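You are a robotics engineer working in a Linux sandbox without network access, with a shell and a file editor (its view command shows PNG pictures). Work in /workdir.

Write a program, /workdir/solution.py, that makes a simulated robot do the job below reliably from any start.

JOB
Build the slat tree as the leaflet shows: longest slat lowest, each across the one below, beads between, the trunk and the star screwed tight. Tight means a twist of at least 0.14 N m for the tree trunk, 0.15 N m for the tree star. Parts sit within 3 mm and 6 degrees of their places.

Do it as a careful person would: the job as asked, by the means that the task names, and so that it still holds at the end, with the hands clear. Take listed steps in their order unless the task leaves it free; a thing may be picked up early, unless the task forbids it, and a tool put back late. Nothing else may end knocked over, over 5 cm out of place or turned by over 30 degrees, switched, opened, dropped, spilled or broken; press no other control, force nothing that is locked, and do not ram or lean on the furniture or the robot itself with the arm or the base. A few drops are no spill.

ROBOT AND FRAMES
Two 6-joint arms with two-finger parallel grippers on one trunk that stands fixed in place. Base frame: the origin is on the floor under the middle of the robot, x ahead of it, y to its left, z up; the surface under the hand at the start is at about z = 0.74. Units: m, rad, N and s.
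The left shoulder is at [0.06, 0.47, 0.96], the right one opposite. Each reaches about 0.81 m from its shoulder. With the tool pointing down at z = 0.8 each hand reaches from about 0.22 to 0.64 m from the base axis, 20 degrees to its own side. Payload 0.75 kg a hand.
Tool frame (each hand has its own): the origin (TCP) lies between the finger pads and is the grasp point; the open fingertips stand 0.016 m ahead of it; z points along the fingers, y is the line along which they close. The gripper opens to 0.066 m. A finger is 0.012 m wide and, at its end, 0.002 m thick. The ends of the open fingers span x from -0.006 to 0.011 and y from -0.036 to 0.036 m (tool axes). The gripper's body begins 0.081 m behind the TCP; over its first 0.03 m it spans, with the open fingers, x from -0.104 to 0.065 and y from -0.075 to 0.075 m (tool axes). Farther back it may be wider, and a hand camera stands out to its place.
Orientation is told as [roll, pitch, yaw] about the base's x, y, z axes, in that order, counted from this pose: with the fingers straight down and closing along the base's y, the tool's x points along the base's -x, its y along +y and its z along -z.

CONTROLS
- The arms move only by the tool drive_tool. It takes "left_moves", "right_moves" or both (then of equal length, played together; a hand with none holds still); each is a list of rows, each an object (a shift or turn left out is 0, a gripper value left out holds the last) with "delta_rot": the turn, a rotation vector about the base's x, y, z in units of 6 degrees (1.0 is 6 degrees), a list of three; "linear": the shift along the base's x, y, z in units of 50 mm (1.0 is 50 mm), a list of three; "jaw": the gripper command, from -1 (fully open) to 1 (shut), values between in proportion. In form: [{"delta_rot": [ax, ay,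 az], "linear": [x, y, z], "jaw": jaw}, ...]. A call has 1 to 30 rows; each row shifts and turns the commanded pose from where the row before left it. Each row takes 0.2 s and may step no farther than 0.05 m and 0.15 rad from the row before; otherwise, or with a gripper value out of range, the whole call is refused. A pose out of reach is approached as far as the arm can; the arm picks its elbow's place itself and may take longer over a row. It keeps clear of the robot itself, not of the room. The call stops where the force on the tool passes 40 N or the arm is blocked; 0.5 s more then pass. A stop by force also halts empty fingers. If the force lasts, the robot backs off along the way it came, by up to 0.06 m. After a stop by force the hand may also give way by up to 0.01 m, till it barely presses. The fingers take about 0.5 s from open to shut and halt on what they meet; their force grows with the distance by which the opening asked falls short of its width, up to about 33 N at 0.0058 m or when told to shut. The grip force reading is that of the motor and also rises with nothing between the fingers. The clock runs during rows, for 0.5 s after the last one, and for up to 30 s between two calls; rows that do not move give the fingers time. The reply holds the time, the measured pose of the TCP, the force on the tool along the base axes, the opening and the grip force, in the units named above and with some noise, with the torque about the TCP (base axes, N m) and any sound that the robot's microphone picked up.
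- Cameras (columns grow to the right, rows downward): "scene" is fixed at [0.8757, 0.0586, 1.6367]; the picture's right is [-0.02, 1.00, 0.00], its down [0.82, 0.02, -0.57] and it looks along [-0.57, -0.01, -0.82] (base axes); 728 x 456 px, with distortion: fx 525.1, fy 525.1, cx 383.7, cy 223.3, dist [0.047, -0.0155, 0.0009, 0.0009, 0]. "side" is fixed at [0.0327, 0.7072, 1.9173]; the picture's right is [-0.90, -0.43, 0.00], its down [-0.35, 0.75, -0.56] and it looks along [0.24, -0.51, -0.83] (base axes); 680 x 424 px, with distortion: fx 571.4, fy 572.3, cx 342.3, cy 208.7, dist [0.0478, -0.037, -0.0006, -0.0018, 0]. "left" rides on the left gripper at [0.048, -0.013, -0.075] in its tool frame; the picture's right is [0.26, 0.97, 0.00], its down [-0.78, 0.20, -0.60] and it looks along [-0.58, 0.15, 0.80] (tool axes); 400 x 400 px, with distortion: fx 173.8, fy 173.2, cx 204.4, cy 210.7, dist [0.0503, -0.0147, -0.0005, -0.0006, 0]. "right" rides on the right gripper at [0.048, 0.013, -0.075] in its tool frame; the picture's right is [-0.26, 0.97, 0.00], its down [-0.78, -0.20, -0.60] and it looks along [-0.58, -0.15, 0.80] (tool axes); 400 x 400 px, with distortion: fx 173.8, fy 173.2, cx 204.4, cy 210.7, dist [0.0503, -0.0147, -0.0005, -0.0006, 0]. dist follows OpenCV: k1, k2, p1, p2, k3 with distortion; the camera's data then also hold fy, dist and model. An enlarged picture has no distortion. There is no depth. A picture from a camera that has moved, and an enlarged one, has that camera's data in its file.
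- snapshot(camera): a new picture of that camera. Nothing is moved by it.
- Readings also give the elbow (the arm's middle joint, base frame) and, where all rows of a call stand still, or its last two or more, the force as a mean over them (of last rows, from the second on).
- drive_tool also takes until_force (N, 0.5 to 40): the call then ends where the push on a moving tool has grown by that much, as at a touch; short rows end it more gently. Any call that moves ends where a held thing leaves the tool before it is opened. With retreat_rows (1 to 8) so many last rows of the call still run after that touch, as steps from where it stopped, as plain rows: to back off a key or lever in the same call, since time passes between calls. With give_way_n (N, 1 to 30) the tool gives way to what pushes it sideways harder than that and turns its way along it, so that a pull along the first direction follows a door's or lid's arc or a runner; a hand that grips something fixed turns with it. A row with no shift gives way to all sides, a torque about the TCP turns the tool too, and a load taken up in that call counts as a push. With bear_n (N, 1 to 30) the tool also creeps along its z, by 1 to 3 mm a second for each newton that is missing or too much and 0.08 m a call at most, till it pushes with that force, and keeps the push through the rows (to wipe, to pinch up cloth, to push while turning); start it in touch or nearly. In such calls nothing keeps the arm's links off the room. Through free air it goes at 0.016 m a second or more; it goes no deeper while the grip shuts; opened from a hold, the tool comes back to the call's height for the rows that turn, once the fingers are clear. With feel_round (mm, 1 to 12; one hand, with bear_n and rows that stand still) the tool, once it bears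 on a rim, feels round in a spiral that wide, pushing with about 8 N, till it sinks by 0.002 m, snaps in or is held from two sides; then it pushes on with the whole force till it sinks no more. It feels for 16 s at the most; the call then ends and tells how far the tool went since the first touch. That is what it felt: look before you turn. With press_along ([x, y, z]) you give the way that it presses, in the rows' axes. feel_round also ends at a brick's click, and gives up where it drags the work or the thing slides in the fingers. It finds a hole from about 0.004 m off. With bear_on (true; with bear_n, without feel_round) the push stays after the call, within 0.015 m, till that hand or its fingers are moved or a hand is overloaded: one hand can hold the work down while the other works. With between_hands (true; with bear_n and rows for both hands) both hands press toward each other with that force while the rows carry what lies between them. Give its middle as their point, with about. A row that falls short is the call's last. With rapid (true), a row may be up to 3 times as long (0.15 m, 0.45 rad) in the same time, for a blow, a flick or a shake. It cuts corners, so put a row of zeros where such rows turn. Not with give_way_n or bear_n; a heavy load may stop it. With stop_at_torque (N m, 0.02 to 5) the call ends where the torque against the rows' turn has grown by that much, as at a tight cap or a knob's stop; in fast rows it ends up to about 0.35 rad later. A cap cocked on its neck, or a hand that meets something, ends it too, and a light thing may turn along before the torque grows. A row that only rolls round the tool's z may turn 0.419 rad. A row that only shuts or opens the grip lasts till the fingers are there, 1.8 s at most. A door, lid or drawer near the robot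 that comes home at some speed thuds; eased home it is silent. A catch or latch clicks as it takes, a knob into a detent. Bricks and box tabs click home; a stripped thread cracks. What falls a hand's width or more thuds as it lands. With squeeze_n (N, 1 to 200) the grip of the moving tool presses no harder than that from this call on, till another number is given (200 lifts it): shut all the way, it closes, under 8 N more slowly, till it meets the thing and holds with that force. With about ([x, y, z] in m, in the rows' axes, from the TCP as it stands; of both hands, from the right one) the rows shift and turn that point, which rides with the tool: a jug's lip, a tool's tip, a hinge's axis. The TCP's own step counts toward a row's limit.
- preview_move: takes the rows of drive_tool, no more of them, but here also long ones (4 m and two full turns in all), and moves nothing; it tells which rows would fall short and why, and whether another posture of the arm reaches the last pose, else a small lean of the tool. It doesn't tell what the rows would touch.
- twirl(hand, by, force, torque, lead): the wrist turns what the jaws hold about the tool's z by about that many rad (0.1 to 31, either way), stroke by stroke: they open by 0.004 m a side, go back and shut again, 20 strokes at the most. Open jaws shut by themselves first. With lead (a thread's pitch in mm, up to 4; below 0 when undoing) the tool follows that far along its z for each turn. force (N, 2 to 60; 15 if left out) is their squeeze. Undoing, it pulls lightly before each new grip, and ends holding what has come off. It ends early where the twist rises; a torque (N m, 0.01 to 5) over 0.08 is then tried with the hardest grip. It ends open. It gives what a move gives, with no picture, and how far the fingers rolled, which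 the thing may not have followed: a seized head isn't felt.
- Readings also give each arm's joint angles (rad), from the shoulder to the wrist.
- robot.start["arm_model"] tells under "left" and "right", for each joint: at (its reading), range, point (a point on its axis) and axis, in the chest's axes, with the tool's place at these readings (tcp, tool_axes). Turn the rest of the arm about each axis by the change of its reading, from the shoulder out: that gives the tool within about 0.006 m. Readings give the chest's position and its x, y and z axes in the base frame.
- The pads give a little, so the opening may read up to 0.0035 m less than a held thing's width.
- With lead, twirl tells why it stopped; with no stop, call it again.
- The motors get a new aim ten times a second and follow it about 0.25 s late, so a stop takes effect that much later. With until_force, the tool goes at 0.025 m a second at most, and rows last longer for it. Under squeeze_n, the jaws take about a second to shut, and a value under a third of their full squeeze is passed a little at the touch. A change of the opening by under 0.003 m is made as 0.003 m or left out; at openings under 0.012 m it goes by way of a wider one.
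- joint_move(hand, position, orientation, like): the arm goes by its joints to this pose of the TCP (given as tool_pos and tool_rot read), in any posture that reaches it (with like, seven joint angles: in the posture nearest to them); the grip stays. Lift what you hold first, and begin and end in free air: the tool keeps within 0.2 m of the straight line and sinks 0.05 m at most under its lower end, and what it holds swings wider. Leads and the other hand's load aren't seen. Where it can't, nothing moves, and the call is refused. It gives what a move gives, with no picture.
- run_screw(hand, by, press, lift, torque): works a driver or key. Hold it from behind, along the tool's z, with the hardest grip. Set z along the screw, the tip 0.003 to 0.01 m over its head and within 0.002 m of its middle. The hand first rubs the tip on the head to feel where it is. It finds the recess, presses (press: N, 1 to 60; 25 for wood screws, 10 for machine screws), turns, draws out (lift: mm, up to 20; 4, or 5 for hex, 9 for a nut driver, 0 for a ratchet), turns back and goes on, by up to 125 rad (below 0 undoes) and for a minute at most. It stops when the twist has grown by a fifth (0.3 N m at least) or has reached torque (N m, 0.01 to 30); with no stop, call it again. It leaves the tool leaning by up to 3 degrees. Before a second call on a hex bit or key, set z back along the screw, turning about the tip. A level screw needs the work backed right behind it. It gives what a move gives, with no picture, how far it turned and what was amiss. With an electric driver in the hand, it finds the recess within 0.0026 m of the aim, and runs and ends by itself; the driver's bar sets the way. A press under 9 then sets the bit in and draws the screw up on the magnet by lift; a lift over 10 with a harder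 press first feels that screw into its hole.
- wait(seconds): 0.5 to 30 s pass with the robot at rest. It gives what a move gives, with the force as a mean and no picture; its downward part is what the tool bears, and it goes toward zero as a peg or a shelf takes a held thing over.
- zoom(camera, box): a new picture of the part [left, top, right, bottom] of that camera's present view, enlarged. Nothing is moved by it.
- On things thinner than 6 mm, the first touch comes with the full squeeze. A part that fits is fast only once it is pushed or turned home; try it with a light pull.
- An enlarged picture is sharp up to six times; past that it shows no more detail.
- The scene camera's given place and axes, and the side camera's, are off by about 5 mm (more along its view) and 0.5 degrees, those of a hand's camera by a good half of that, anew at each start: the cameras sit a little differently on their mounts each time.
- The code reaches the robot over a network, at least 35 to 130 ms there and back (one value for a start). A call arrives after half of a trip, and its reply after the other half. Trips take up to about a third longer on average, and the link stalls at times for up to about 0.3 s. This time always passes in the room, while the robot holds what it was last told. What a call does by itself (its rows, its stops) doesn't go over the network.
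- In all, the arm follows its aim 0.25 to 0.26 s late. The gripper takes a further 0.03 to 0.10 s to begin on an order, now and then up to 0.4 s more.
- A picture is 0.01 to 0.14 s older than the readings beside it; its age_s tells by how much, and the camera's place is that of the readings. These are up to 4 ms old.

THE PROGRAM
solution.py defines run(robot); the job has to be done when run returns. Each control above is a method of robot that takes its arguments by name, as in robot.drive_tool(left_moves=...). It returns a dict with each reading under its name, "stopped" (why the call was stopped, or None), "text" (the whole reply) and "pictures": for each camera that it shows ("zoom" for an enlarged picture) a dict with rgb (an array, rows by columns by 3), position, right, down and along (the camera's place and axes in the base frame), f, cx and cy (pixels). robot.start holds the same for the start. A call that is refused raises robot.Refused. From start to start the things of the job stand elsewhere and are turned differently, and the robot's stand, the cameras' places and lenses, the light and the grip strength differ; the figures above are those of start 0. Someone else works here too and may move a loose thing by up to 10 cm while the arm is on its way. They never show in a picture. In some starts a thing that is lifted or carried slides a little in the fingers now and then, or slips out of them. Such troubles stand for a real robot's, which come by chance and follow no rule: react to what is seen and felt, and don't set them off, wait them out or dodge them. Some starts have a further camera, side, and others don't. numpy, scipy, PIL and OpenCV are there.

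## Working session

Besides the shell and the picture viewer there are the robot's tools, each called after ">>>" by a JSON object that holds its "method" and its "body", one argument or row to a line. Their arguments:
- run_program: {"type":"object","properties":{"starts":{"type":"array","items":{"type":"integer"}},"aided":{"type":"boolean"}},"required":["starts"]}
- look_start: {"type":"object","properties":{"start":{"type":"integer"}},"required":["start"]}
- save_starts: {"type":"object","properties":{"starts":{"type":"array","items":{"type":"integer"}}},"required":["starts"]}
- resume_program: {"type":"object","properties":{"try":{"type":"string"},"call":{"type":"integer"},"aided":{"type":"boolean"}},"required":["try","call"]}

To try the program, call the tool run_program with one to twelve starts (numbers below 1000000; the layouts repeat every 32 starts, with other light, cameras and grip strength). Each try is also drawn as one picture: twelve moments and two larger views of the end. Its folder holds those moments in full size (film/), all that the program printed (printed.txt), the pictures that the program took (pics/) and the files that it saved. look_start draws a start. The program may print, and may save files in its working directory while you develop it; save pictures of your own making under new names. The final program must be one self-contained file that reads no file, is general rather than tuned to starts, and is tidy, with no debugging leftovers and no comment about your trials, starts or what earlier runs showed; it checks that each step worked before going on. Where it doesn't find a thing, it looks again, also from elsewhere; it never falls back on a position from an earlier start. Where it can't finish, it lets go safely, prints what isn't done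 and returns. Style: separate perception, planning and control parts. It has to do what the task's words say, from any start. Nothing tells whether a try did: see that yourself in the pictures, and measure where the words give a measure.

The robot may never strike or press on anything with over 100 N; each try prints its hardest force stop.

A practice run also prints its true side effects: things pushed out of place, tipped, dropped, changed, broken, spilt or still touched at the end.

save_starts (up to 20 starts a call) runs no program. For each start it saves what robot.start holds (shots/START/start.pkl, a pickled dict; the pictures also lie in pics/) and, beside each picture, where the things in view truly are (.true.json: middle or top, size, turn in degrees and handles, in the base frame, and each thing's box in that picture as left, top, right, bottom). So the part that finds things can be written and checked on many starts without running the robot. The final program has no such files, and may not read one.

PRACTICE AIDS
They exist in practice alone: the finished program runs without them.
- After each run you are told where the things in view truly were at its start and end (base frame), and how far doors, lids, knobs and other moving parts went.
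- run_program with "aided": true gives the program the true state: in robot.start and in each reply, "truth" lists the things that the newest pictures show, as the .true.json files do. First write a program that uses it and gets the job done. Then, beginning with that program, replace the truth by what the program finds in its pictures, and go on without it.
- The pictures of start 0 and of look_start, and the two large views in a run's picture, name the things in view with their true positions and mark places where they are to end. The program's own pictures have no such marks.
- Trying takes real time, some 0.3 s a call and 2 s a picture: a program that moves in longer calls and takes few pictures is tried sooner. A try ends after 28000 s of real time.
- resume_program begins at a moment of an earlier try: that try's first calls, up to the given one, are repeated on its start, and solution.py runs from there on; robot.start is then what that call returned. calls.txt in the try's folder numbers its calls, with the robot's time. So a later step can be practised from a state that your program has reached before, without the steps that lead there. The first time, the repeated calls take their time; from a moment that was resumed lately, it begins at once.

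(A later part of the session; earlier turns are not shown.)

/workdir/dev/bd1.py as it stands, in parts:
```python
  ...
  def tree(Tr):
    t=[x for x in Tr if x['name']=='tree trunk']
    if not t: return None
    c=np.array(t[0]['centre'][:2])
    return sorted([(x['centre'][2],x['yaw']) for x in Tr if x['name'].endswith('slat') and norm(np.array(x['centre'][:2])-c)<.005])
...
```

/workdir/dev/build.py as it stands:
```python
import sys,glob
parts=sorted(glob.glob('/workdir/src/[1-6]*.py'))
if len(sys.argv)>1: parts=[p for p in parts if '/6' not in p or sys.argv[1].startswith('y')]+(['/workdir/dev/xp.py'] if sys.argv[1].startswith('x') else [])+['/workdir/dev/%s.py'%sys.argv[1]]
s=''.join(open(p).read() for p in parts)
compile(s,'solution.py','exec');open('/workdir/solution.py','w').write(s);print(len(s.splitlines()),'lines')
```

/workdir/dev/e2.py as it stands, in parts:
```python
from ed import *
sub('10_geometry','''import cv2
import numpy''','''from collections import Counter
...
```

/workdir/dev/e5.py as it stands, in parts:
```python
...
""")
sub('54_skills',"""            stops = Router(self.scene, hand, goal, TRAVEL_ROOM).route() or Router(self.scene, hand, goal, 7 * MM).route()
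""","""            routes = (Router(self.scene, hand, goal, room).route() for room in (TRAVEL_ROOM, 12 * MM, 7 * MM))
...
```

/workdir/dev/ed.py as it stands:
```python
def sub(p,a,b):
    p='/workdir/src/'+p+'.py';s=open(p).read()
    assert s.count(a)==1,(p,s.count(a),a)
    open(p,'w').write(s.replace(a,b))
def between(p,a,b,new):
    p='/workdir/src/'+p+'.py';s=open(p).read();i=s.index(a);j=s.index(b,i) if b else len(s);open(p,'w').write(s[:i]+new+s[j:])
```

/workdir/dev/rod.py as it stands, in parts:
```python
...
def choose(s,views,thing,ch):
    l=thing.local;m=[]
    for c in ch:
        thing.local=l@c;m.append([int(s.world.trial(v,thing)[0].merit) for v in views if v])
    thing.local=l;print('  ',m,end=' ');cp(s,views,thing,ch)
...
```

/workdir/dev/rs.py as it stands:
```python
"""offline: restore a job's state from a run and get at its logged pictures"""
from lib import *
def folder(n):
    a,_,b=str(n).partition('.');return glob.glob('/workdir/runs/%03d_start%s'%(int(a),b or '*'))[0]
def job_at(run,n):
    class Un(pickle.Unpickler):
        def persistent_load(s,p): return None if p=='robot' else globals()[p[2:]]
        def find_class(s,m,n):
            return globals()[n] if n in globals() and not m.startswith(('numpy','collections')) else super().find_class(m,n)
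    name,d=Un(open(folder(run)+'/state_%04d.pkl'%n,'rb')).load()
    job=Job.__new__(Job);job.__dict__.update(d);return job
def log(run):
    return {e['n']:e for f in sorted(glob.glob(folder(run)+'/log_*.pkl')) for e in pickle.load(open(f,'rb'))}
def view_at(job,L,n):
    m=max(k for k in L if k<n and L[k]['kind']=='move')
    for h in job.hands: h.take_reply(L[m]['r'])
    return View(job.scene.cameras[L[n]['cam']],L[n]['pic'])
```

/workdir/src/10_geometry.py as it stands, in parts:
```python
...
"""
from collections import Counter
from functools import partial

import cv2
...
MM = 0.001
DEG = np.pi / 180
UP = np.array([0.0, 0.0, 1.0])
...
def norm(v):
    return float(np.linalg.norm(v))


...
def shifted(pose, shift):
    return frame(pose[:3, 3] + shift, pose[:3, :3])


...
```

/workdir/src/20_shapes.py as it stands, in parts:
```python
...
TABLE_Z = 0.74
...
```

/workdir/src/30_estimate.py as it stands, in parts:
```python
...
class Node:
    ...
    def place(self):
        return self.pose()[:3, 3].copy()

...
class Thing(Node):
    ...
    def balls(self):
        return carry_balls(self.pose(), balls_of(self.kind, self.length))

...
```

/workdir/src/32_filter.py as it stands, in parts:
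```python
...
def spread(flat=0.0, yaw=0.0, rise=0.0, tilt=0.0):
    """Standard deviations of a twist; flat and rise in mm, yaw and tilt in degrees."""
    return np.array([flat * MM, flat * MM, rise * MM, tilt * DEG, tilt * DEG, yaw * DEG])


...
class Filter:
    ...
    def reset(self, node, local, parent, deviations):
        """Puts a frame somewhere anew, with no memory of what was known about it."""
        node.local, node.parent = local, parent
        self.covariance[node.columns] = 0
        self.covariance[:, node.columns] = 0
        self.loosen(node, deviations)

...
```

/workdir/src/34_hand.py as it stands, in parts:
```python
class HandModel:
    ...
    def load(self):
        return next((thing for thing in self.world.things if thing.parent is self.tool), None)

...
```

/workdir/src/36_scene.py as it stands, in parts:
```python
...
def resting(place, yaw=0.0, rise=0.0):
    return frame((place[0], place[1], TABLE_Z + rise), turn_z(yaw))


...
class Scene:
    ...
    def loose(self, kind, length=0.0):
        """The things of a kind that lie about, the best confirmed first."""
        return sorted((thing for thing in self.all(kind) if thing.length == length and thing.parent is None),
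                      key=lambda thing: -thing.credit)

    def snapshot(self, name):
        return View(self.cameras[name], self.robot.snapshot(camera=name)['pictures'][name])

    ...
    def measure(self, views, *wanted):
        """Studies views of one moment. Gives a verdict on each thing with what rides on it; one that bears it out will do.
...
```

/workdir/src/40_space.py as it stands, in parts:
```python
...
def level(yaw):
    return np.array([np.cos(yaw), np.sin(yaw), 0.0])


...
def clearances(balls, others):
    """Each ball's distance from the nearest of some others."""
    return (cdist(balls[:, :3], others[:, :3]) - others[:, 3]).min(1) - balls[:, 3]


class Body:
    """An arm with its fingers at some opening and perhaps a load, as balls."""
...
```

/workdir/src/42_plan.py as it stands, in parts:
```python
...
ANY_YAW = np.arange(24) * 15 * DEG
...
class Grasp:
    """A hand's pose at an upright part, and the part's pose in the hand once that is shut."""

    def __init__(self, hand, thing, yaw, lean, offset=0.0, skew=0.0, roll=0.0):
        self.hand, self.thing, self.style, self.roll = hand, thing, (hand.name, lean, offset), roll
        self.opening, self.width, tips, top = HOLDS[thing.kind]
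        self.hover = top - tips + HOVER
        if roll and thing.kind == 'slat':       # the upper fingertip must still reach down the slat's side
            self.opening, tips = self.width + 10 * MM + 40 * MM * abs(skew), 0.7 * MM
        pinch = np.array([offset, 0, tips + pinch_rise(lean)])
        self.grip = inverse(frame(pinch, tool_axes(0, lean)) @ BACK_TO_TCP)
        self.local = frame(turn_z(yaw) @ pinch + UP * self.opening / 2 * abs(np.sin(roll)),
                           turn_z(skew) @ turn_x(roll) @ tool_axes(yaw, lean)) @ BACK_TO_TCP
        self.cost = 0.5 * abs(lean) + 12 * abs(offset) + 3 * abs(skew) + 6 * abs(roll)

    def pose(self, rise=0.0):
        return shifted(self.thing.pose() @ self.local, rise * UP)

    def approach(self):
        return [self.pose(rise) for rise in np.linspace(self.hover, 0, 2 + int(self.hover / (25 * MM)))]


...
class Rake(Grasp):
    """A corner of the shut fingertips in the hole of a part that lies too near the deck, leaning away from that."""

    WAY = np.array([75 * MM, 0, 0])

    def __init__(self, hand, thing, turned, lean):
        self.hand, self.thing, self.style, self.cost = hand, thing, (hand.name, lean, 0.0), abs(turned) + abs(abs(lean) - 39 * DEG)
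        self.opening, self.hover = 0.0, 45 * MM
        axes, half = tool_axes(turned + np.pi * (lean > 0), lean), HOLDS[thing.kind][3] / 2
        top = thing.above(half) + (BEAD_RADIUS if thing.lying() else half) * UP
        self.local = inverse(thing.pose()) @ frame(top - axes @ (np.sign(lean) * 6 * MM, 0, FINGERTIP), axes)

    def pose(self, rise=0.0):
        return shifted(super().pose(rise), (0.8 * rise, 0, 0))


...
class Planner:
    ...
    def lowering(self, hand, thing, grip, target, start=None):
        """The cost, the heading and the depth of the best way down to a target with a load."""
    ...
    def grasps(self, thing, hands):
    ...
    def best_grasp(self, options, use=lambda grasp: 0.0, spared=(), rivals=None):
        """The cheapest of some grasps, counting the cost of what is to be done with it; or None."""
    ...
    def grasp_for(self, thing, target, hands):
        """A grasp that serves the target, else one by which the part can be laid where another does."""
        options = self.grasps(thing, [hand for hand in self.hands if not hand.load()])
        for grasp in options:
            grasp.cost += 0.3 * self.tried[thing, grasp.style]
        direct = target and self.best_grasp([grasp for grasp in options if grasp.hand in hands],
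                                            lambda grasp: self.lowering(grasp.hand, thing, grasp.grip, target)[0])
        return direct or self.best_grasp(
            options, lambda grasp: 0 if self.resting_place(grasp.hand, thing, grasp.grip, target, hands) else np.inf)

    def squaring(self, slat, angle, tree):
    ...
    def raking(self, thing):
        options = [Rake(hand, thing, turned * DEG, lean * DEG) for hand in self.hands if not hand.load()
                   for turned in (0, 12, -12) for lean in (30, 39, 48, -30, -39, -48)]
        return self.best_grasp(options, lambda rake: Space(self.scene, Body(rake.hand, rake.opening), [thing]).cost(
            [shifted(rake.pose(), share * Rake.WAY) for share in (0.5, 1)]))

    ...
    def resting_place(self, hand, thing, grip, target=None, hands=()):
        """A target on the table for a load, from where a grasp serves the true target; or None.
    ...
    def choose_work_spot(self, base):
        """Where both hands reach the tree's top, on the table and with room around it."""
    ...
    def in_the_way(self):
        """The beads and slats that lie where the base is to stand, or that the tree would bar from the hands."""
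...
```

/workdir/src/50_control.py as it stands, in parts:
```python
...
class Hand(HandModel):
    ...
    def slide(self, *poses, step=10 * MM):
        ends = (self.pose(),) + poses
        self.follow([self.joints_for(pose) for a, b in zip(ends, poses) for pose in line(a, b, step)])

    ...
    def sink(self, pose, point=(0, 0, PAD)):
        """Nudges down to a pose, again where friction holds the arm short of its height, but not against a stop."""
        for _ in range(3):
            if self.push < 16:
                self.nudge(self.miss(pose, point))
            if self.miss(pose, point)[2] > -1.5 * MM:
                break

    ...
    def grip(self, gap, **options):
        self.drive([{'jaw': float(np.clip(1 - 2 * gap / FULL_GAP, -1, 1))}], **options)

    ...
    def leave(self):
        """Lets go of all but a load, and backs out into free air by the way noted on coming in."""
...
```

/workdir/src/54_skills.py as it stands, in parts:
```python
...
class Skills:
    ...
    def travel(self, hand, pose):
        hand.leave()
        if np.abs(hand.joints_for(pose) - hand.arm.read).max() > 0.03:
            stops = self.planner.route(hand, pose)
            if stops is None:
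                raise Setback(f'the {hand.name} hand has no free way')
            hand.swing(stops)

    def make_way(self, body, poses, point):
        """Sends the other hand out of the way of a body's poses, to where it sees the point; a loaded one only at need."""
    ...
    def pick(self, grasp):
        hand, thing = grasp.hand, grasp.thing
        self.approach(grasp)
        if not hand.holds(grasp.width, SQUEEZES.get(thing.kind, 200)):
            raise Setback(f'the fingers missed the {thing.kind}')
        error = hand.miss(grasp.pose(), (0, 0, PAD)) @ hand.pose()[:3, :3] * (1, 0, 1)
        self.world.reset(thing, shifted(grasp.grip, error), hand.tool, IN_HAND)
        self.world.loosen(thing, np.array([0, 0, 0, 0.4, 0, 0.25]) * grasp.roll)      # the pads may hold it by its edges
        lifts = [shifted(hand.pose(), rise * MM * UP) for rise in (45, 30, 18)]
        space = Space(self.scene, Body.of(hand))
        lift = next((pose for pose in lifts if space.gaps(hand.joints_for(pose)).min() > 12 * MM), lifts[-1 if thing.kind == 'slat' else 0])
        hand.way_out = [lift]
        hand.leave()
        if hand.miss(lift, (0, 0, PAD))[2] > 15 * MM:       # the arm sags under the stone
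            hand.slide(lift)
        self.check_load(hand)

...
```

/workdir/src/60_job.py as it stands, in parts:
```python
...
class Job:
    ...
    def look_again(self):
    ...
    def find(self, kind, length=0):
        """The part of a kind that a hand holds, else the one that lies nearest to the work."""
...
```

```bash
cd /workdir/dev; cat > deck.py <<'EOF'
from rs import *
import time
job=job_at('54.290',int(sys.argv[1]))
W,P=job.world,job.planner
print([(t.kind,(t.place()*1000).round().tolist()) for t in W.things if t.parent is None])
bead=job.scene.loose('bead')[0]
for y in (-0.25,-0.18,-0.116,-0.05,0.02,0.1):
    row=[]
    for x in (0.158,0.163,0.168,0.173,0.178,0.185,0.195,0.205,0.22):
        bead.local=resting((x,y))
        g=P.best_grasp(P.grasps(bead,job.hands))
        r=None if g else P.raking(bead)
        row.append('G%s%+03d'%(g.hand.name[0],g.style[1]/DEG) if g else 'R%s%+03d'%(r.hand.name[0],r.style[1]/DEG) if r else '  -  ')
    print('%6.3f'%y,' '.join(row))
EOF
time python deck.py 669; time python deck.py 238
```

```text
[('holder', [462.0, -231.0, 740.0]), ('base', [339.0, -39.0, 740.0]), ('slat', [398.0, 107.0, 740.0]), ('bead', [375.0, -269.0, 740.0]), ('star', [476.0, -268.0, 748.0]), ('slat', [331.0, 217.0, 740.0])]
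-0.250   -     -     -     -     -   Rr-39 Gr+25 Gr-35 Gr-35
-0.180   -     -     -     -     -   Rr+48 Gr+25 Gr+14 Gr+14
-0.116   -     -     -     -     -     -     -     -   Gr+50
-0.050   -     -     -     -     -     -     -   Gr+14   -  
 0.020   -     -     -     -     -     -     -     -   Gl+50
 0.100   -     -     -     -     -   Rl-39 Gl+25 Gl+14 Gl-25
[('holder', [462.0, -231.0, 740.0]), ('base', [340.0, -41.0, 740.0]), ('slat', [311.0, 211.0, 740.0]), ('slat', [399.0, 107.0, 740.0]), ('bead', [275.0, -142.0, 740.0]), ('bead', [332.0, -147.0, 740.0]), ('bead', [375.0, -269.0, 740.0]), ('star', [476.0, -269.0, 748.0]), ('slat', [512.0, 200.0, 740.0]), ('slat', [422.0, 242.0, 740.0]), ('slat', [239.0, 199.0, 740.0]), ('slat', [191.0, 158.0, 740.0]), ('bead', [269.0, -182.0, 740.0]), ('bead', [243.0, -227.0, 740.0])]
-0.250   -     -     -     -     -   Rr-39 Gr-35 Gr-35 Gr-35
-0.180   -     -     -     -     -     -   Gr+25 Gr+14 Gr-25
-0.116   -     -     -     -     -     -   Gr+25 Gr+14 Gr-25
-0.050   -     -     -     -     -     -   Gl+25 Gl+14 Gl+14
 0.020   -     -     -     -     -     -   Gl+25 Gr+14 Gr+14
 0.100   -     -     -     -     -   Rl-39 Rl-39 Rl-39 Gl-25
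real	0m11.769s
user	0m11.353s
sys	0m0.181s

real	0m10.954s
user	0m10.925s
sys	0m0.074s
```

```bash
cd /workdir/dev; cat y1.py | head -120; for d in ../runs/05[45]_start* ../runs/049_start*; do n=${d##*start}; echo -n "$((n%32)) "; done
```

```text
# ---- dev wrapper: logging only ----
import pickle,time,traceback,os
np.set_printoptions(precision=1,suppress=True,linewidth=200)
LOG=[];REPLAY=None;STOP=None;RESUME=None;HOOK=None
import glob,io,sys
if os.path.exists('/workdir/dev/opt.py'): exec(open('/workdir/dev/opt.py').read())
def folder(n):
    a,_,b=str(n).partition('.');return glob.glob('/workdir/runs/%03d_start%s'%(int(a),b or '*'))[0]
class Halt(BaseException): pass
class Spy:
    def __init__(s,r):
        s.r=r;s.start=r.start;s.Refused=r.Refused;s.tag='';s.n=0;s.old=[];s.clock=0;s.depth=0;s.out=open('trace.txt','w');s.truth=None;s.skip=None
        if REPLAY:
            d=folder(REPLAY[0]);s.start=pickle.load(open(d+'/start.pkl','rb'))
            s.old=[e for f in sorted(glob.glob(d+'/log_*.pkl')) for e in pickle.load(open(f,'rb'))];s.old=([None]*(s.old[0]['n']-1)+s.old)[:REPLAY[1]]
    def say(s,*a): print('%4d %5.0f %s'%(s.n,s.clock,' '*s.depth),*a,file=s.out,flush=True)
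    def __getattr__(s,n):
        def f(**k):
            if s.n<len(s.old):
                e=s.old[s.n];assert (e['kind']=='pic')==(n in('snapshot','zoom')),(s.n,n)
                r=e['r'] if e['kind']=='move' else dict(pictures={'zoom' if n=='zoom' else k['camera']:e['pic']},truth=e['truth'])
                if s.n==len(s.old)-1: s.say('-- live from here')
            else: r=getattr(s.r,n)(**k)
            if len(LOG)>=80: flush(60)
            s.n+=1;s.clock=r.get('clock',s.clock)
            if n in('snapshot','zoom'): LOG.append(dict(kind='pic',tag=s.tag,cam=k['camera'],pic=list(r['pictures'].values())[0],truth=r.get('truth'),n=s.n));s.truth=r.get('truth')
            else:
                LOG.append(dict(kind='move',tag=s.tag,call=n,args=k,r={a:b for a,b in r.items() if a!='pictures'},n=s.n))
                odd=[l for l in r['text'].split('\n') if any(w in l.lower() for w in('sound','heard','thud','click','crack','short'))]
                if r['stopped'] or odd: s.say('!!',r['stopped'],odd)
            return r
        return f
def label(x):
    if isinstance(x,Hand): return x.name
    if isinstance(x,Thing): return x.kind+('%d'%round(x.length/MM) if x.length else '')
    if isinstance(x,Grasp): return 'G(%s %s lean%.0f off%.0f c%.2f)'%(x.hand.name,label(x.thing),x.style[1]/DEG,x.style[2]/MM,x.cost)
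    if isinstance(x,(float,np.floating)): return '%.3g'%x
    if isinstance(x,(int,str,bool,np.bool_)): return str(x)
    if isinstance(x,np.ndarray) and x.shape==(4,4): return str((x[:3,3]/MM).round().astype(int))
    return ''
NAMES={'tree slat':'slat','barrel bead':'bead','cast stone base':'base','tree trunk':'trunk','tree star':'star','trunk holder':'holder'}
def instrument(spy,job):
    def wrapm(cls,name,after=None):
        g=getattr(cls,name)
        def f(self,*a,**k):
            spy.say(name,*[l for l in map(label,a) if l]);spy.depth+=1;old=spy.tag;spy.tag=name
            try:
                r=g(self,*a,**k)
                if after: spy.say('=',after(self,a,r))
                return r
            except Setback as e:
                if not hasattr(e,'said'): e.said=1;spy.say('SETBACK',e)
                raise
            finally: spy.depth-=1;spy.tag=old
        setattr(cls,name,f)
    inv=lambda s,a,r:' '.join('%s(%d,%d)'%(label(t),t.credit,len(t.witnesses)) for t in s.world.things)
    for n in 'survey look_again'.split(): wrapm(Job,n,inv)
    for n in 'recover inspect_top check_slats locate_tree place_base set_trunk screw_trunk add_layer square set_star screw_star check_tree clear_hands put_aside'.split():
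        if hasattr(Job,n): wrapm(Job,n)
    def wrapq(cls,name,after):
        g=getattr(cls,name)
        def f(self,*a,**k):
            r=g(self,*a,**k);spy.say(name,after(self,a,r));return r
        setattr(cls,name,f)
    wrapm(Skills,'pick',lambda s,a,r:('gap %.1f'%(a[0].hand.gap/MM),'in hand',str((a[0].thing.local[:3,3]-a[0].grip[:3,3])/MM),str(turn_vector(a[0].thing.local[:3,:3]@a[0].grip[:3,:3].T)/DEG)))
    for n in 'set_down thread hold_down regrip draw'.split(): wrapm(Skills,n)
    wrapm(Skills,'wrench',lambda s,a,r:r)
    wrapq(Skills,'line_up',lambda s,a,r:(r,str(a[0].miss(a[1](0),a[0].load().local[:3,3])/MM)))
    def wraps(name,after):
        g=getattr(Skills,name)
        def f(*a):
            r=g(*a);spy.say(name,after(a,r));return r
        setattr(Skills,name,staticmethod(f))
    wraps('stroke',lambda a,r:(r,a[0].twist,'q6 %.2f'%a[0].arm.read[5],'z %.1f'%(a[1].local[2,3]/MM)))
    wraps('spin',lambda a,r:(r,a[0].twist,'gap %.1f'%(a[0].gap/MM),'z %.1f'%(job.trunk.local[2,3]/MM)))
    wrapq(Hand,'press',lambda s,a,r:'%s %s lag %s z %.1f'%(s.name,a[0]/MM,s.lag/MM,(s.load() or s.tool).place()[2]/MM))
    wrapq(Hand,'roll',lambda s,a,r:'%.2f %s %s q6 %.2f'%(a[0],r,s.twist,s.arm.read[5]))
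    wrapq(Scene,'relocate',lambda s,a,r:r)
    wrapq(Skills,'enter',lambda s,a,r:(r,str((a[0].load().place()-a[2].point())/MM)))
    wrapq(Job,'measure_slats',lambda s,a,r:' '.join('%.1f/%.1f'%tuple(-s.askew(k)/DEG) for k in range(2,len(s.stack),2)))
    wrapq(Hand,'holds',lambda s,a,r:(r,s.gap))
    def record(view,sightings):
        W=job.world;e=view.entry
        if e and e['kind']=='pic':
            e.update(campose=view.camera.pose(),white=view.camera.white,things=[(t.kind,t.length,t.pose()) for t in W.things],tools=[(h.pose(),h.gap) for h in W.hands])
    v0=View.__init__
    def vinit(self,*a): v0(self,*a);self.entry=LOG[-1] if LOG else None
    View.__init__=vinit
    g0=Scene.study
    def study(self,view):
        t0=time.process_time();b=view.camera.pose();S=g0(self,view);d=inverse(b)@view.camera.pose();record(view,S)
        spy.say('. %s%s %.1fmm %.1fdeg'%(view.camera.name[:2],'z' if view.lens.distortion is None else '',norm(d[:3,3])/MM,norm(turn_vector(d[:3,:3]))/DEG),' '.join('%s%d%s'%(t.kind[:2].upper() if q.missing else t.kind[:2],min(9,q.share*10),'' if q.missing else '!' if q.amiss else '' if q.seen else '?') for t,q in S.items() if q.points>=8),'%.1fs'%(time.process_time()-t0))
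        return S
    Scene.study=study
    for n in('measure','take_stock'):
        def mk(g):
            def f(self,view,*a):
                r=g(self,view,*a)
                for v in (view if isinstance(view,list) else [view]):
                    if v: record(v,None)
                return r
            return f
        setattr(Scene,n,mk(getattr(Scene,n)))
    p0=Job.attempt
    def attempt(self,name,step):
        if STOP and STOP in name: raise Halt()
        with open('state_%04d.pkl'%spy.n,'wb') as f: Pk(f).dump((name,job.__dict__))
        def traced():
            try: step()
            except Setback as e:
                if not hasattr(e,'said'): spy.say('SETBACK',e)
                raise
            except Exception: spy.say('CRASH',traceback.format_exc()[-1500:]);print('CRASH');raise
        return p0(self,name,traced)
    Job.attempt=attempt
    r0=Scene.refit
    def refit(self,views,S,thing,slack):
        p=thing.pose();r0(self,views,S,thing,slack);d=inverse(p)@thing.pose()
        if norm(d[:3,3])>1e-6: spy.say('  REFIT',label(thing),'%.1fmm %.1fdeg'%(norm(d[:3,3])/MM,norm(turn_vector(d[:3,:3]))/DEG))
31 0 1 2 3 4 5 6 7 8 9 10 11 12 13 14 15 16 17 18 19 20 21 22 15 20 21 22 23 24 25 26 27 28 29 30 
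```

```bash
cd /workdir; ls -d runs/0{34,37,38,39,41,43,44,45,46,48,49,54,55,57}_start* | wc -l; cat runs/0{34,37,38,39,41,43,44,45,46,48,49,54,55,57}_start*/printed.txt | grep "^To " | cut -c1-95 | sort | uniq -c | sort -rn | head -50
```

```text
168
     12 To set the base within reach: the bead is not where it was
     11 To thread bead 5: the bead was out of reach
     11 To put the trunk on the base: the trunk was out of reach
     11 To put the trunk on the base: the base is not where it was
      8 To put the star on: the star is not where it was
      7 To thread slat 2: no slat is to be seen
      6 To thread slat 3: no slat is to be seen
      6 To thread bead 5: no bead is to be seen
      6 To screw the trunk tight: the fingertips are not on the base
      5 To thread bead 2: the bead is not where it was
      5 To thread bead 1: the bead is not where it was
      4 To thread slat 3: the slat was out of reach
      4 To thread slat 2: the slat is not where it was
      4 To set the base within reach: the base slipped out of the left hand
      3 To thread slat 3: the slat is not where it was
      3 To thread bead 3: the bead is not where it was
      3 To set the base within reach: the bead cannot be brought down as it is held
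      2 To thread slat 3: the slat slipped out of the left hand
      2 To thread slat 1: the slat is not where it was
      2 To thread bead 4: the bead is not where it was
      2 To thread bead 1: the bead slipped out of the right hand
      2 To screw the trunk tight: the trunk is not where it was
      2 To screw the star tight: the fingertips are not on the base
      2 To put the trunk on the base: the trunk does not go over its pin
      2 To put the trunk on the base: the fingers missed the trunk
      1 To thread slat 6: the slat is not where it was
      1 To thread slat 5: the slat is not where it was
      1 To thread slat 4: the slat is not where it was
      1 To thread slat 3: the right hand has no free way
      1 To thread slat 3: the left hand was stopped: stopped in row 7 (left hand): the force on the too
      1 To thread slat 3: the left hand was stopped: stopped in row 3 (left hand): the force on the too
      1 To thread slat 3: the left hand was stopped: stopped in row 1 (left hand): the held thing left 
      1 To thread slat 2: there is no place to lay the slat down
      1 To thread slat 2: the slat slipped out of the left hand
      1 To thread slat 1: the slat slipped out of the left hand
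      1 To thread bead 5: the bead slipped out of the right hand
      1 To thread bead 3: the right hand was stopped: stopped in row 5 (right hand): the held thing lef
      1 To thread bead 2: the right hand was stopped: stopped in row 6 (right hand): the held thing lef
      1 To thread bead 2: the bead was out of reach
      1 To thread bead 2: the bead slipped out of the right hand
      1 To set the base within reach: the left hand was stopped: stopped in row 6 (left hand): the forc
      1 To set the base within reach: the left hand was stopped: stopped in row 5 (left hand): the forc
      1 To set the base within reach: the left hand was stopped: stopped in row 3 (left hand): the forc
      1 To set the base within reach: the left hand was stopped: stopped in row 2 (left hand): the forc
      1 To set the base within reach: the base was out of reach
      1 To set the base within reach: the base slipped out of the right hand
      1 To set the base within reach: the base is not where it was
      1 To screw the trunk tight: the trunk is not tight yet
```

```bash
cd /workdir/dev; cat > mc.py <<'EOF'
from rs import *
import rs,re,os
rng=np.random.default_rng(1)
runs={}
for r in (49,54,55):
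    for d in glob.glob('/workdir/runs/%03d_start*'%r):
        n=int(d.split('start')[1]);runs[n%32]='%d.%d'%(r,n)
def states(run): return sorted(int(f[-8:-4]) for f in glob.glob(folder(run)+'/state_*.pkl'))
cases=[]
part=int(sys.argv[1])
for lay,run in sorted(runs.items())[part::2]:
    js=[job_at(run,n) for n in states(run)[1:]]
    j0=js[0];P=j0.planner;base=j0.scene.loose('base')
    if not base: continue
    P.choose_work_spot(base[0]);way=[t for t in P.in_the_way() if t.kind=='bead']
    def stage(k): return next((j for j in js if j.base and j.trunk and len(j.stack)==k and j.scene.loose('bead')),None)
    todo=[]
    if way: todo.append(('way',way[0].place()[:2],stage(9) or stage(7)))
    for k in (1,3):
        j=stage(k)
        if j: todo.append(('b%d'%k,min((b.place()[:2] for b in j.scene.loose('bead')),key=lambda p:norm(p-j.planner.work_spot)),j))
    for tag,p,j in todo:
        if j is None: continue
        bead=min(j.scene.loose('bead'),key=lambda b:norm(b.place()[:2]-p));keep=bead.local
        others=np.vstack([t.balls() for t in j.world.things if t is not bead and t.parent is None])
        out=[]
        for _ in range(24):
            q=p+rng.uniform(0.03,0.1)*level(rng.uniform(0,7))[:2]
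            bead.local=resting(q)
            if clearances(bead.balls(),others).min()<4*MM: continue
            ok=j.planner.best_grasp(j.planner.grasps(bead,j.hands)) is not None
            if not ok and q[0]<0.25 and j.planner.raking(bead): ok='rake'
            out.append((q,ok));cases.append((run,tag,len(j.stack),q,ok,j.planner.work_spot))
        bead.local=keep
        print(lay,run,tag,(p*1000).round(),len(out),[tuple((q*1000).round().astype(int).tolist()) for q,ok in out if not ok],flush=True)
pickle.dump(cases,open('mc%d.pkl'%part,'wb'))
EOF
(timeout 560 python mc.py 0 > mc0.txt 2>&1 & timeout 560 python mc.py 1 > mc1.txt 2>&1; wait); cat mc0.txt mc1.txt | sort -n | grep -v "\[\]$" | cut -c1-260; cat mc0.txt mc1.txt | wc -l
```

```text
0 54.288 b3 [447.  46.] 24 [(422, -41)]
0 54.288 way [339. -80.] 14 [(400, -56), (288, -71), (254, -56), (406, -67), (287, -81), (411, -70)]
1 54.289 way [328. -68.] 12 [(277, -59), (277, -70), (291, -56), (300, -85)]
2 54.290 b3 [ 275. -142.] 19 [(261, -95), (216, -84)]
2 54.290 way [ 222. -104.] 24 [(256, -47), (130, -73), (182, -88), (271, -75), (185, -49), (277, -87), (257, -78), (154, -56), (155, -70), (169, -126), (192, -114), (181, -15), (140, -101), (206, -78), (196, -8)]
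3 54.291 b1 [ 429. -113.] 21 [(366, -84)]
3 54.291 way [292. -64.] 16 [(200, -32), (252, -47), (255, -9), (225, -15), (226, -30), (240, -85), (263, -73), (252, 25), (210, -60)]
4 54.292 way [398. -37.] 17 [(428, -83)]
5 54.293 b3 [371.  24.] 18 [(407, -69), (386, -33)]
5 54.293 way [402. -31.] 16 [(413, -107), (432, -77), (446, -56)]
6 54.294 way [284.  18.] 18 [(231, -36), (255, -9), (225, -37), (227, 15)]
7 54.295 b3 [ 458. -151.] 23 [(408, -88)]
8 54.296 way [301. -38.] 16 [(222, -57), (248, -117), (268, -56), (211, -27)]
9 54.297 way [435. -42.] 18 [(471, -63), (421, -91), (494, -53)]
10 54.298 b1 [467. -96.] 8 [(447, -73), (428, -62)]
11 55.299 b3 [ 397. -182.] 21 [(389, -95)]
12 55.300 b3 [ 445. -112.] 14 [(404, -63), (404, -47), (406, -33)]
13 55.301 way [286. -45.] 11 [(266, -22), (247, -12), (291, 12), (375, -85), (256, -51), (261, 10)]
15 55.303 b1 [ 482. -144.] 14 [(415, -95), (434, -67)]
15 55.303 b3 [ 481. -144.] 14 [(428, -71)]
15 55.303 way [ 372. -145.] 18 [(406, -101), (422, -109), (421, -74)]
17 55.305 way [ 254. -112.] 20 [(273, -48), (237, -41), (253, -78), (186, -99), (231, -74), (271, -50), (253, -62), (199, -105)]
18 55.306 b1 [ 218. -153.] 22 [(157, -86), (178, -97), (130, -166), (174, -132), (182, -118), (188, -101), (166, -158), (174, -120), (149, -123)]
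18 55.306 way [ 357. -101.] 20 [(392, -74)]
19 55.307 b1 [ 434. -150.] 23 [(394, -94)]
20 55.308 b1 [ 301. -165.] 19 [(374, -98)]
20 55.308 way [ 389. -100.] 21 [(408, -34), (421, -83), (426, -60), (423, -85)]
21 55.309 way [331. -46.] 11 [(412, -44), (278, -100), (414, -39), (392, -80), (278, -71), (296, -91)]
22 55.310 b1 [ 391. -152.] 13 [(352, -84)]
23 49.279 b3 [ 482. -105.] 18 [(457, -65), (427, -32)]
23 49.279 way [288. -51.] 15 [(262, -78), (280, -14), (271, -79), (262, -65), (285, -86), (268, -78), (247, -81), (258, -31)]
24 49.280 b1 [ 391. -215.] 20 [(385, -147), (400, -144)]
24 49.280 way [409. -63.] 19 [(414, -121), (425, -122), (414, -119), (397, -102)]
25 49.281 b1 [ 359. -159.] 19 [(385, -103)]
25 49.281 b3 [ 490. -137.] 23 [(411, -99)]
25 49.281 way [ 411. -110.] 20 [(434, -65), (419, -38), (412, -57)]
26 49.282 b3 [495. -89.] 20 [(417, -29)]
27 49.283 b1 [ 479. -101.] 18 [(384, -108)]
27 49.283 b3 [ 464. -150.] 22 [(403, -81), (397, -88)]
27 49.283 way [350. -87.] 16 [(409, -19), (378, -105), (416, -77), (285, -97), (252, -102), (265, -108)]
29 49.285 b1 [ 353. -128.] 15 [(294, -96)]
29 49.285 b3 [ 282. -156.] 23 [(264, -89), (250, -99), (285, -97), (269, -84)]
29 49.285 way [ 319. -109.] 17 [(262, -84)]
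30 49.286 b3 [ 234. -136.] 24 [(232, -72), (176, -111), (223, -40), (248, -85), (241, -51), (211, -107)]
31 54.287 b3 [414.  34.] 22 [(459, -41), (456, -50)]
86
```

```bash
cd /workdir/dev; python - <<'EOF'
import pickle,numpy as np
C=pickle.load(open('mc0.pkl','rb'))+pickle.load(open('mc1.pkl','rb'))
for tag in('way','b1','b3'):
    c=[x for x in C if x[1]==tag];n=len(c)
    bad=[x for x in c if not x[4]]
    d=lambda x:np.linalg.norm(x[3]-x[5])
    print(tag,n,'rake',sum(x[4]=='rake' for x in c),'bad',len(bad),'x<.168',sum(x[3][0]<.168 for x in bad),'.168-.2',sum(.168<=x[3][0]<.2 for x in bad),'rest: dist to trunk',np.sort([round(d(x)*1000) for x in bad if x[3][0]>=.2]))
EOF
cd ..; for f in $(grep -l "bead is not where" runs/0{37,38,41,43,45,46,48,49,54,55}_start*/printed.txt); do echo $f; done | wc -l
```

```text
way 412 rake 1 bad 99 x<.168 4 .168-.2 9 rest: dist to trunk [ 52  60  60  61  62  64  64  65  65  66  67  67  68  68  69  69  70  70
  71  71  71  71  72  72  73  74  75  76  76  77  77  77  78  80  80  81
  82  83  85  85  86  86  87  87  89  89  89  90  90  91  91  91  92  93
  93  93  95  95  96  98  99 100 101 101 101 101 102 103 103 103 103 109
 109 110 111 114 115 115 118 124 124 125 135 139 148 162]
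b1 545 rake 0 bad 22 x<.168 4 .168-.2 5 rest: dist to trunk [62 63 63 65 66 67 70 70 71 71 75 77 83]
b3 611 rake 1 bad 29 x<.168 0 .168-.2 1 rest: dist to trunk [ 62  64  64  65  65  65  66  67  69  71  73  74  74  74  75  78  81  81
  82  87  97  98 100 102 113 117 133 146]
15
```

```bash
cd /workdir/dev; cat > e.py <<'EOF'
from ed import *
sub('10_geometry','from collections import Counter\n','from collections import Counter\nfrom copy import copy\n')
sub('42_plan','''    """A hand's pose at an upright part, and the part's pose in the hand once that is shut."""

''','''    """A hand's pose at an upright part, and the part's pose in the hand once that is shut."""

    away = UP       # the hand's way out, for each unit that it rises

''')
sub('42_plan','''        return shifted(self.thing.pose() @ self.local, rise * UP)

    def approach(self):
        return [self.pose(rise) for rise in np.linspace(self.hover, 0, 2 + int(self.hover / (25 * MM)))]
''','''        return shifted(self.thing.pose() @ self.local, rise * self.away)

    def approach(self):
        return [self.pose(rise) for rise in np.linspace(self.hover, 0, 2 + int(self.hover * norm(self.away) / (25 * MM)))]

    def lengthwise(self):
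        """The same grasp with the fingers coming in along their length, to get under the deck or the tree."""
        grasp, fingers = copy(self), self.pose()[:3, 2]
        grasp.away = fingers / fingers[2]
        return grasp
''')
sub('42_plan','''    WAY = np.array([75 * MM, 0, 0])
''','''    WAY = np.array([75 * MM, 0, 0])
    away = np.array([0.8, 0, 1])
''')
sub('42_plan','''
    def pose(self, rise=0.0):
        return shifted(super().pose(rise), (0.8 * rise, 0, 0))
''','')
sub('42_plan','''        options = self.grasps(thing, [hand for hand in self.hands if not hand.load()])
        for grasp in options:
            grasp.cost += 0.3 * self.tried[thing, grasp.style]
        direct = target and self.best_grasp([grasp for grasp in options if grasp.hand in hands],
                                            lambda grasp: self.lowering(grasp.hand, thing, grasp.grip, target)[0])
        return direct or self.best_grasp(
            options, lambda grasp: 0 if self.resting_place(grasp.hand, thing, grasp.grip, target, hands) else np.inf)
''','''        def choose(options):
            direct = target and self.best_grasp([grasp for grasp in options if grasp.hand in hands],
                                                lambda grasp: self.lowering(grasp.hand, thing, grasp.grip, target)[0])
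            return direct or self.best_grasp(
                options, lambda grasp: 0 if self.resting_place(grasp.hand, thing, grasp.grip, target, hands) else np.inf)

        grasps = self.grasps(thing, [hand for hand in self.hands if not hand.load()])
        for grasp in grasps:
            grasp.cost += 0.3 * self.tried[thing, grasp.style]
        return choose(grasps) or choose([grasp.lengthwise() for grasp in grasps])
''')
sub('54_skills','rise * MM * UP) for rise in (45, 30, 18)]','rise * MM * grasp.away) for rise in (45, 30, 18)]')
EOF
python e.py; cat > mc2.py <<'EOF'
from rs import *
C=pickle.load(open('mc0.pkl','rb'))+pickle.load(open('mc1.pkl','rb'))
def states(run): return sorted(int(f[-8:-4]) for f in glob.glob(folder(run)+'/state_*.pkl'))
cache={}
for run,tag,k,q,ok,spot in C:
    if ok or (tag=='way' and q[0]>0.21): continue
    if (run,k) not in cache:
        cache.clear()
        for n in states(run)[1:]:
            j=job_at(run,n)
            if j.base and j.trunk and len(j.stack)==k and j.scene.loose('bead'): break
        cache[run,k]=j
    j=cache[run,k]
    bead=min(j.scene.loose('bead'),key=lambda b:norm(b.place()[:2]-spot));keep=bead.local;bead.local=resting(q)
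    P=j.planner
    g=P.best_grasp([g.lengthwise() for g in P.grasps(bead,j.hands)])
    print(run,tag,k,(q*1000).round(),'d %.0f az %.0f'%(norm(q-spot)*1000,np.degrees(np.arctan2(*(q-spot)[::-1]))),g and (g.hand.name,round(g.style[1]/DEG),round(np.degrees(np.arctan2(g.away[1],g.away[0])))),flush=True)
    bead.local=keep
EOF
python mc2.py
```

```text
54.288 b3 3 [422. -41.] d 82 az -0 None
54.290 way 9 [130. -73.] d 213 az -171 None
54.290 way 9 [182. -88.] d 165 az -163 None
54.290 way 9 [185. -49.] d 155 az -177 None
54.290 way 9 [154. -56.] d 186 az -175 None
54.290 way 9 [155. -70.] d 187 az -171 None
54.290 way 9 [ 169. -126.] d 191 az -153 None
54.290 way 9 [ 192. -114.] d 165 az -153 None
54.290 way 9 [181. -15.] d 161 az 171 None
54.290 way 9 [ 140. -101.] d 209 az -163 None
54.290 way 9 [206. -78.] d 139 az -164 None
54.290 way 9 [196.  -8.] d 148 az 167 None
54.290 b3 3 [261. -95.] d 97 az -146 ('right', 43, -75)
54.290 b3 3 [216. -84.] d 133 az -161 None
54.298 b1 1 [447. -73.] d 83 az -9 ('left', 43, 90)
54.298 b1 1 [428. -62.] d 63 az -2 None
55.300 b3 3 [404. -63.] d 65 az -21 None
55.300 b3 3 [404. -47.] d 62 az -6 None
55.300 b3 3 [406. -33.] d 64 az 7 None
55.306 b1 1 [157. -86.] d 173 az -161 None
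55.306 b1 1 [178. -97.] d 158 az -155 None
55.306 b1 1 [ 130. -166.] d 234 az -145 None
55.306 b1 1 [ 174. -132.] d 178 az -145 ('right', 50, 0)
55.306 b1 1 [ 182. -118.] d 164 az -148 ('right', 35, 0)
55.306 b1 1 [ 188. -101.] d 150 az -152 ('right', 25, 0)
55.306 b1 1 [ 166. -158.] d 201 az -140 None
55.306 b1 1 [ 174. -120.] d 172 az -148 None
55.306 b1 1 [ 149. -123.] d 195 az -151 None
55.308 b1 1 [374. -98.] d 67 az -60 ('right', 43, -75)
55.310 b1 1 [352. -84.] d 63 az -59 ('right', 43, -90)
49.280 b1 1 [ 385. -147.] d 62 az -50 ('right', 50, -60)
49.280 b1 1 [ 400. -144.] d 70 az -39 ('right', 43, -30)
49.282 b3 3 [417. -29.] d 78 az 44 ('left', 50, 60)
49.286 b3 3 [232. -72.] d 113 az -164 None
49.286 b3 3 [ 176. -111.] d 178 az -156 None
49.286 b3 3 [223. -40.] d 117 az -180 None
49.286 b3 3 [248. -85.] d 102 az -154 None
49.286 b3 3 [241. -51.] d 100 az -173 None
49.286 b3 3 [ 211. -107.] d 146 az -152 None
54.291 way 9 [200. -32.] d 123 az -178 None
54.291 way 9 [210. -60.] d 118 az -164 None
54.291 b1 1 [366. -84.] d 71 az -49 ('right', 50, -75)
54.293 b3 3 [407. -69.] d 71 az 18 ('left', 50, 75)
54.293 b3 3 [386. -33.] d 73 az 51 ('left', 43, 60)
54.295 b3 3 [408. -88.] d 67 az -35 ('right', 50, -60)
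55.299 b3 3 [389. -95.] d 74 az -48 ('right', -35, -90)
55.303 b1 1 [415. -95.] d 66 az -32 ('right', 43, -75)
55.303 b1 1 [434. -67.] d 75 az -5 ('left', 43, 75)
55.303 b3 3 [428. -71.] d 69 az -9 ('right', 50, -75)
55.305 way 9 [186. -99.] d 165 az -159 None
55.305 way 9 [ 199. -105.] d 155 az -155 None
55.307 b1 1 [394. -94.] d 77 az -45 ('right', 43, -45)
49.279 b3 3 [457. -65.] d 87 az -3 None
49.279 b3 3 [427. -32.] d 64 az 26 ('left', 43, 60)
49.281 b1 1 [ 385. -103.] d 65 az -56 ('right', 43, -75)
49.281 b3 3 [411. -99.] d 81 az -40 ('right', -35, -45)
49.283 b1 1 [ 384. -108.] d 70 az -56 ('right', 50, -75)
49.283 b3 3 [403. -81.] d 65 az -28 ('right', 50, -45)
49.283 b3 3 [397. -88.] d 65 az -36 ('right', -35, -45)
49.285 b1 1 [294. -96.] d 71 az -112 ('right', 50, -75)
49.285 b3 3 [264. -89.] d 81 az -134 ('right', 50, -60)
49.285 b3 3 [250. -99.] d 98 az -135 ('right', 50, -75)
49.285 b3 3 [285. -97.] d 75 az -118 ('right', 43, -60)
49.285 b3 3 [269. -84.] d 74 az -134 ('right', 50, -75)
54.287 b3 3 [459. -41.] d 74 az 41 None
54.287 b3 3 [456. -50.] d 66 az 37 None
```

```bash
cd /workdir/dev; python - <<'EOF'
s=open('mc2.py').read()
s=s.replace("    print(run,tag","""    if g: bead.local=keep;continue
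    res=[]
    def show(g): return g and (g.hand.name[0],round(g.style[1]/DEG),round(np.degrees(np.arctan2(g.away[1],g.away[0]))))
    def opts(leans,yaws,opening,flat=1):
        o=[Grasp(h,bead,y,l*DEG).lengthwise() for h in j.hands for l in leans for y in yaws]
        for x in o: x.opening=opening;x.away=x.away*(flat,flat,1);x.hover/=flat
        return o
    res.append(show(P.best_grasp(opts([15,-15,25,-25,35,-35,43,50],ANY_YAW,30*MM))))
    res.append(show(P.best_grasp(opts([15,-15,25,-25,30,-30,35,-35,-40,39,43,47,50,54],np.arange(72)*5*DEG,30*MM))))
    res.append(show(P.best_grasp(opts([15,-15,25,-25,30,-30,35,-35,-40,39,43,47,50,54],np.arange(72)*5*DEG,30*MM,2))))
    rakes=[Rake(h,bead,t,l*DEG) for h in j.hands for t in np.arange(36)*10*DEG for l in (20,30,39,48,56,60,-20,-30,-39,-45)]
    res.append(show(P.best_grasp([r.lengthwise() for r in rakes])))
    g=res
    print(run,tag""").replace(",g and (g.hand.name,round(g.style[1]/DEG),round(np.degrees(np.arctan2(g.away[1],g.away[0])))),flush",",g,flush")
open('mc3.py','w').write(s)
EOF
time timeout 570 python mc3.py
```

```text
54.288 b3 3 [422. -41.] d 82 az -0 [None, None, None, ('l', 60, 70)]
54.290 way 9 [130. -73.] d 213 az -171 [None, None, None, None]
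54.290 way 9 [182. -88.] d 165 az -163 [None, None, None, None]
54.290 way 9 [185. -49.] d 155 az -177 [None, None, None, None]
54.290 way 9 [154. -56.] d 186 az -175 [None, None, None, None]
54.290 way 9 [155. -70.] d 187 az -171 [None, None, None, None]
54.290 way 9 [ 169. -126.] d 191 az -153 [None, None, None, None]
54.290 way 9 [ 192. -114.] d 165 az -153 [None, None, None, None]
54.290 way 9 [181. -15.] d 161 az 171 [None, None, None, None]
54.290 way 9 [ 140. -101.] d 209 az -163 [None, None, None, None]
54.290 way 9 [206. -78.] d 139 az -164 [None, None, None, None]
54.290 way 9 [196.  -8.] d 148 az 167 [None, None, None, None]
54.290 b3 3 [216. -84.] d 133 az -161 [None, None, None, ('r', -20, -40)]
54.298 b1 1 [428. -62.] d 63 az -2 [None, None, None, ('l', 39, 80)]
55.300 b3 3 [404. -63.] d 65 az -21 [None, None, None, None]
55.300 b3 3 [404. -47.] d 62 az -6 [None, None, None, ('l', 60, 60)]
55.300 b3 3 [406. -33.] d 64 az 7 [('l', 50, 60), ('l', 50, 60), ('l', 50, 60), ('l', 56, 60)]
55.306 b1 1 [157. -86.] d 173 az -161 [None, None, None, None]
55.306 b1 1 [178. -97.] d 158 az -155 [None, ('r', 54, -15), None, ('r', 60, -20)]
55.306 b1 1 [ 130. -166.] d 234 az -145 [None, None, None, None]
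55.306 b1 1 [ 166. -158.] d 201 az -140 [None, None, None, None]
55.306 b1 1 [ 174. -120.] d 172 az -148 [None, ('r', 54, -5), None, None]
55.306 b1 1 [ 149. -123.] d 195 az -151 [None, None, None, None]
49.286 b3 3 [232. -72.] d 113 az -164 [None, None, None, ('r', 60, -70)]
49.286 b3 3 [ 176. -111.] d 178 az -156 [None, None, None, None]
49.286 b3 3 [223. -40.] d 117 az -180 [None, None, None, ('r', 20, 10)]
49.286 b3 3 [248. -85.] d 102 az -154 [('r', 50, -75), ('r', 54, -75), ('r', 54, -75), ('r', 60, -70)]
49.286 b3 3 [241. -51.] d 100 az -173 [None, None, None, None]
49.286 b3 3 [ 211. -107.] d 146 az -152 [None, ('r', 54, -55), ('r', 54, -55), ('r', 20, 40)]
54.291 way 9 [200. -32.] d 123 az -178 [None, None, None, None]
54.291 way 9 [210. -60.] d 118 az -164 [None, None, None, None]
55.305 way 9 [186. -99.] d 165 az -159 [None, None, None, None]
55.305 way 9 [ 199. -105.] d 155 az -155 [None, None, None, ('r', 60, -50)]
49.279 b3 3 [457. -65.] d 87 az -3 [None, None, None, None]
54.287 b3 3 [459. -41.] d 74 az 41 [None, None, None, ('l', 60, 80)]
54.287 b3 3 [456. -50.] d 66 az 37 [None, None, None, ('l', 39, 80)]
real	1m37.605s
user	1m36.711s
sys	0m0.118s
```

```bash
cd /workdir/dev; sed -n 120,200p y1.py; grep -n "^ *[0-9]* *[0-9]*  [a-z]" ../runs/055_start306/trace.txt | head -12;  grep -n "^ *[0-9]* *[0-9]*  [a-z]" ../runs/055_start303/trace.txt | head -12; ls opt* hook* 2>/dev/null
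```

```text
        if norm(d[:3,3])>1e-6: spy.say('  REFIT',label(thing),'%.1fmm %.1fdeg'%(norm(d[:3,3])/MM,norm(turn_vector(d[:3,:3]))/DEG))
    Scene.refit=refit
    g1=Filter.update
    def update(self,view,things):
        S=g1(self,view,things)
        if 'refit' in(sys._getframe(1).f_code.co_name,sys._getframe(2).f_code.co_name) and any(q.points>=8 for q in S.values()): spy.say('  again',view.camera.name[:2],' '.join('%s%d%s(%d)'%(t.kind[:2].upper() if q.missing else t.kind[:2],min(9,q.share*10),'!'*(q.amiss and not q.missing),q.merit) for t,q in S.items() if q.points>=8))
        return S
    Filter.update=update
class Pk(pickle.Pickler):
    def persistent_id(s,o):
        if isinstance(o,Spy): return 'robot'
        if isinstance(o,type) and globals().get(o.__name__) is o and o.__module__==__name__: return 'c:'+o.__name__
def restore(spy,run,n):
    class Un(pickle.Unpickler):
        def persistent_load(s,p): return spy if p=='robot' else globals()[p[2:]]
    name,d=Un(open(folder(run)+'/state_%04d.pkl'%n,'rb')).load()
    job=Job.__new__(Job);job.__dict__.update(d);spy.n=n
    return job
def run(robot):
    spy=Spy(robot);t0=time.time()
    try:
        job=restore(spy,*RESUME) if RESUME else Job(spy)
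        instrument(spy,job)
        if HOOK: HOOK(job,spy)
        job.run()
    except Halt: print('halted')
    except Exception: print(traceback.format_exc()[-900:])
    finally:
        print('calls',spy.n,'sim %.0f'%spy.clock,'real %.0f'%(time.time()-t0),'cpu %.0f'%time.process_time(),'MB',__import__('resource').getrusage(0).ru_maxrss//1024)
        pickle.dump(spy.start,open('start.pkl','wb'))
        flush(len(LOG))
CHUNK=[0]
def flush(n):
    with open('log_%02d.pkl'%CHUNK[0],'wb') as f: pickle.dump(LOG[:n],f)
    CHUNK[0]+=1;del LOG[:n]
1:   0     0  survey
19:  28    59  place_base
73: 134   212  set_trunk
119: 195   289  screw_trunk
195: 293   472  add_layer
228: 337   545  add_layer
260: 379   611  add_layer
305: 422   679  add_layer
339: 470   752  add_layer
345: 480   771  recover 1
360: 496   781  add_layer
410: 543   867  add_layer
1:   0     0  survey
19:  28    59  place_base
72: 132   228  set_trunk
119: 191   303  screw_trunk
240: 329   578  add_layer
273: 371   656  add_layer
304: 414   722  add_layer
355: 458   798  add_layer
388: 499   864  add_layer
396: 504   875  recover 1
411: 518   883  add_layer
460: 559   960  add_layer
opt.py
opt.tmp
```

```bash
cd /workdir/dev; cat > e.py <<'EOF'
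from ed import *
between('60_job','''    def find(self, kind, length=0):''','''        for hand in self.hands:     # any other''','''    def find(self, kind, length=0):
        """The part of a kind that a hand holds, else a loose one: of beads, the one that the growing tree would bar first."""
        def room(thing):
            return min(norm(thing.place()[:2] - self.planner.work_spot), thing.place()[0] - 0.1) if kind == 'bead' else 0

        def candidates():
            held = [hand.load() for hand in self.hands if hand.load() and hand.load().kind == kind]
            loose = [thing for thing in self.scene.loose(kind, length) if thing.credit > 0]
            return held or sorted(loose, key=lambda thing: (len(thing.witnesses) < 2, self.planner.tried[thing], room(thing)))

''')
EOF
python e.py; sed -n 198,222p ../src/60_job.py
cat > hook_put.txt <<'EOF'
def HOOK(job,spy):
    P,S=job.planner,job.skills
    bead=job.find('bead');keep=bead.local
    bead.local=resting(Q)
    g2=P.best_grasp([g.lengthwise() for g in P.grasps(bead,job.hands)])
    poses=[g2.pose(r) for r in (g2.hover,0.02,0.008,0.002)]
    bead.local=keep
    g1=P.best_grasp([g for g in P.grasps(bead,[g2.hand]) if g.style==g2.style]);hand=g2.hand
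    if g1 is None:
        for b in job.scene.loose('bead'):
            bead=b;g1=P.best_grasp([g.lengthwise() for g in P.grasps(b,[g2.hand]) if g.style==g2.style])
            if g1: break
    S.make_way(Body(hand,g1.opening),g1.approach()+poses,np.r_[P.work_spot,TABLE_Z]);S.pick(g1)
    S.travel(hand,poses[0]);job.scene.measure([job.scene.snapshot(hand.name)]);hand.slide(poses[1],step=0.006);hand.sink(poses[2]);hand.sink(poses[3])
    job.world.reset(bead,resting(bead.place()),None,spread(2,3,0.1,0.05));hand.grip(0.038);hand.way_out=[poses[0]];hand.leave();job.look_again()
    print('arranged',bead.place()*1000,[t['centre'] for t in spy.truth or [] if t['name']=='barrel bead'])
EOF
(echo "RESUME=('55.306',337);STOP='thread slat 2';Q=(0.176,-0.13)"; cat hook_put.txt) > opt.py; cd ..; python dev/build.py y1
```

```text
    def find(self, kind, length=0):
        """The part of a kind that a hand holds, else a loose one: of beads, the one that the growing tree would bar first."""
        def room(thing):
            return min(norm(thing.place()[:2] - self.planner.work_spot), thing.place()[0] - 0.1) if kind == 'bead' else 0

        def candidates():
            held = [hand.load() for hand in self.hands if hand.load() and hand.load().kind == kind]
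            loose = [thing for thing in self.scene.loose(kind, length) if thing.credit > 0]
            return held or sorted(loose, key=lambda thing: (len(thing.witnesses) < 2, self.planner.tried[thing], room(thing)))

        for hand in self.hands:     # any other load is laid down, save the trunk, which can wait for the base
            load = hand.load()
            if load and load.kind != 'trunk' and (load.kind, load.length) != (kind, length):
                self.put_aside(hand)
        for tour in (SHORT_TOUR, LONG_TOUR):
            self.look_round(tour, candidates)
        if not candidates():
            raise Setback(f'no {kind} is to be seen')
        return candidates()[0]

    # Fetching

    def fetch(self, thing, target, hands):
        """Ends with the thing in a hand that can bring it to the target, if need be by way of the table."""
2960 lines
```

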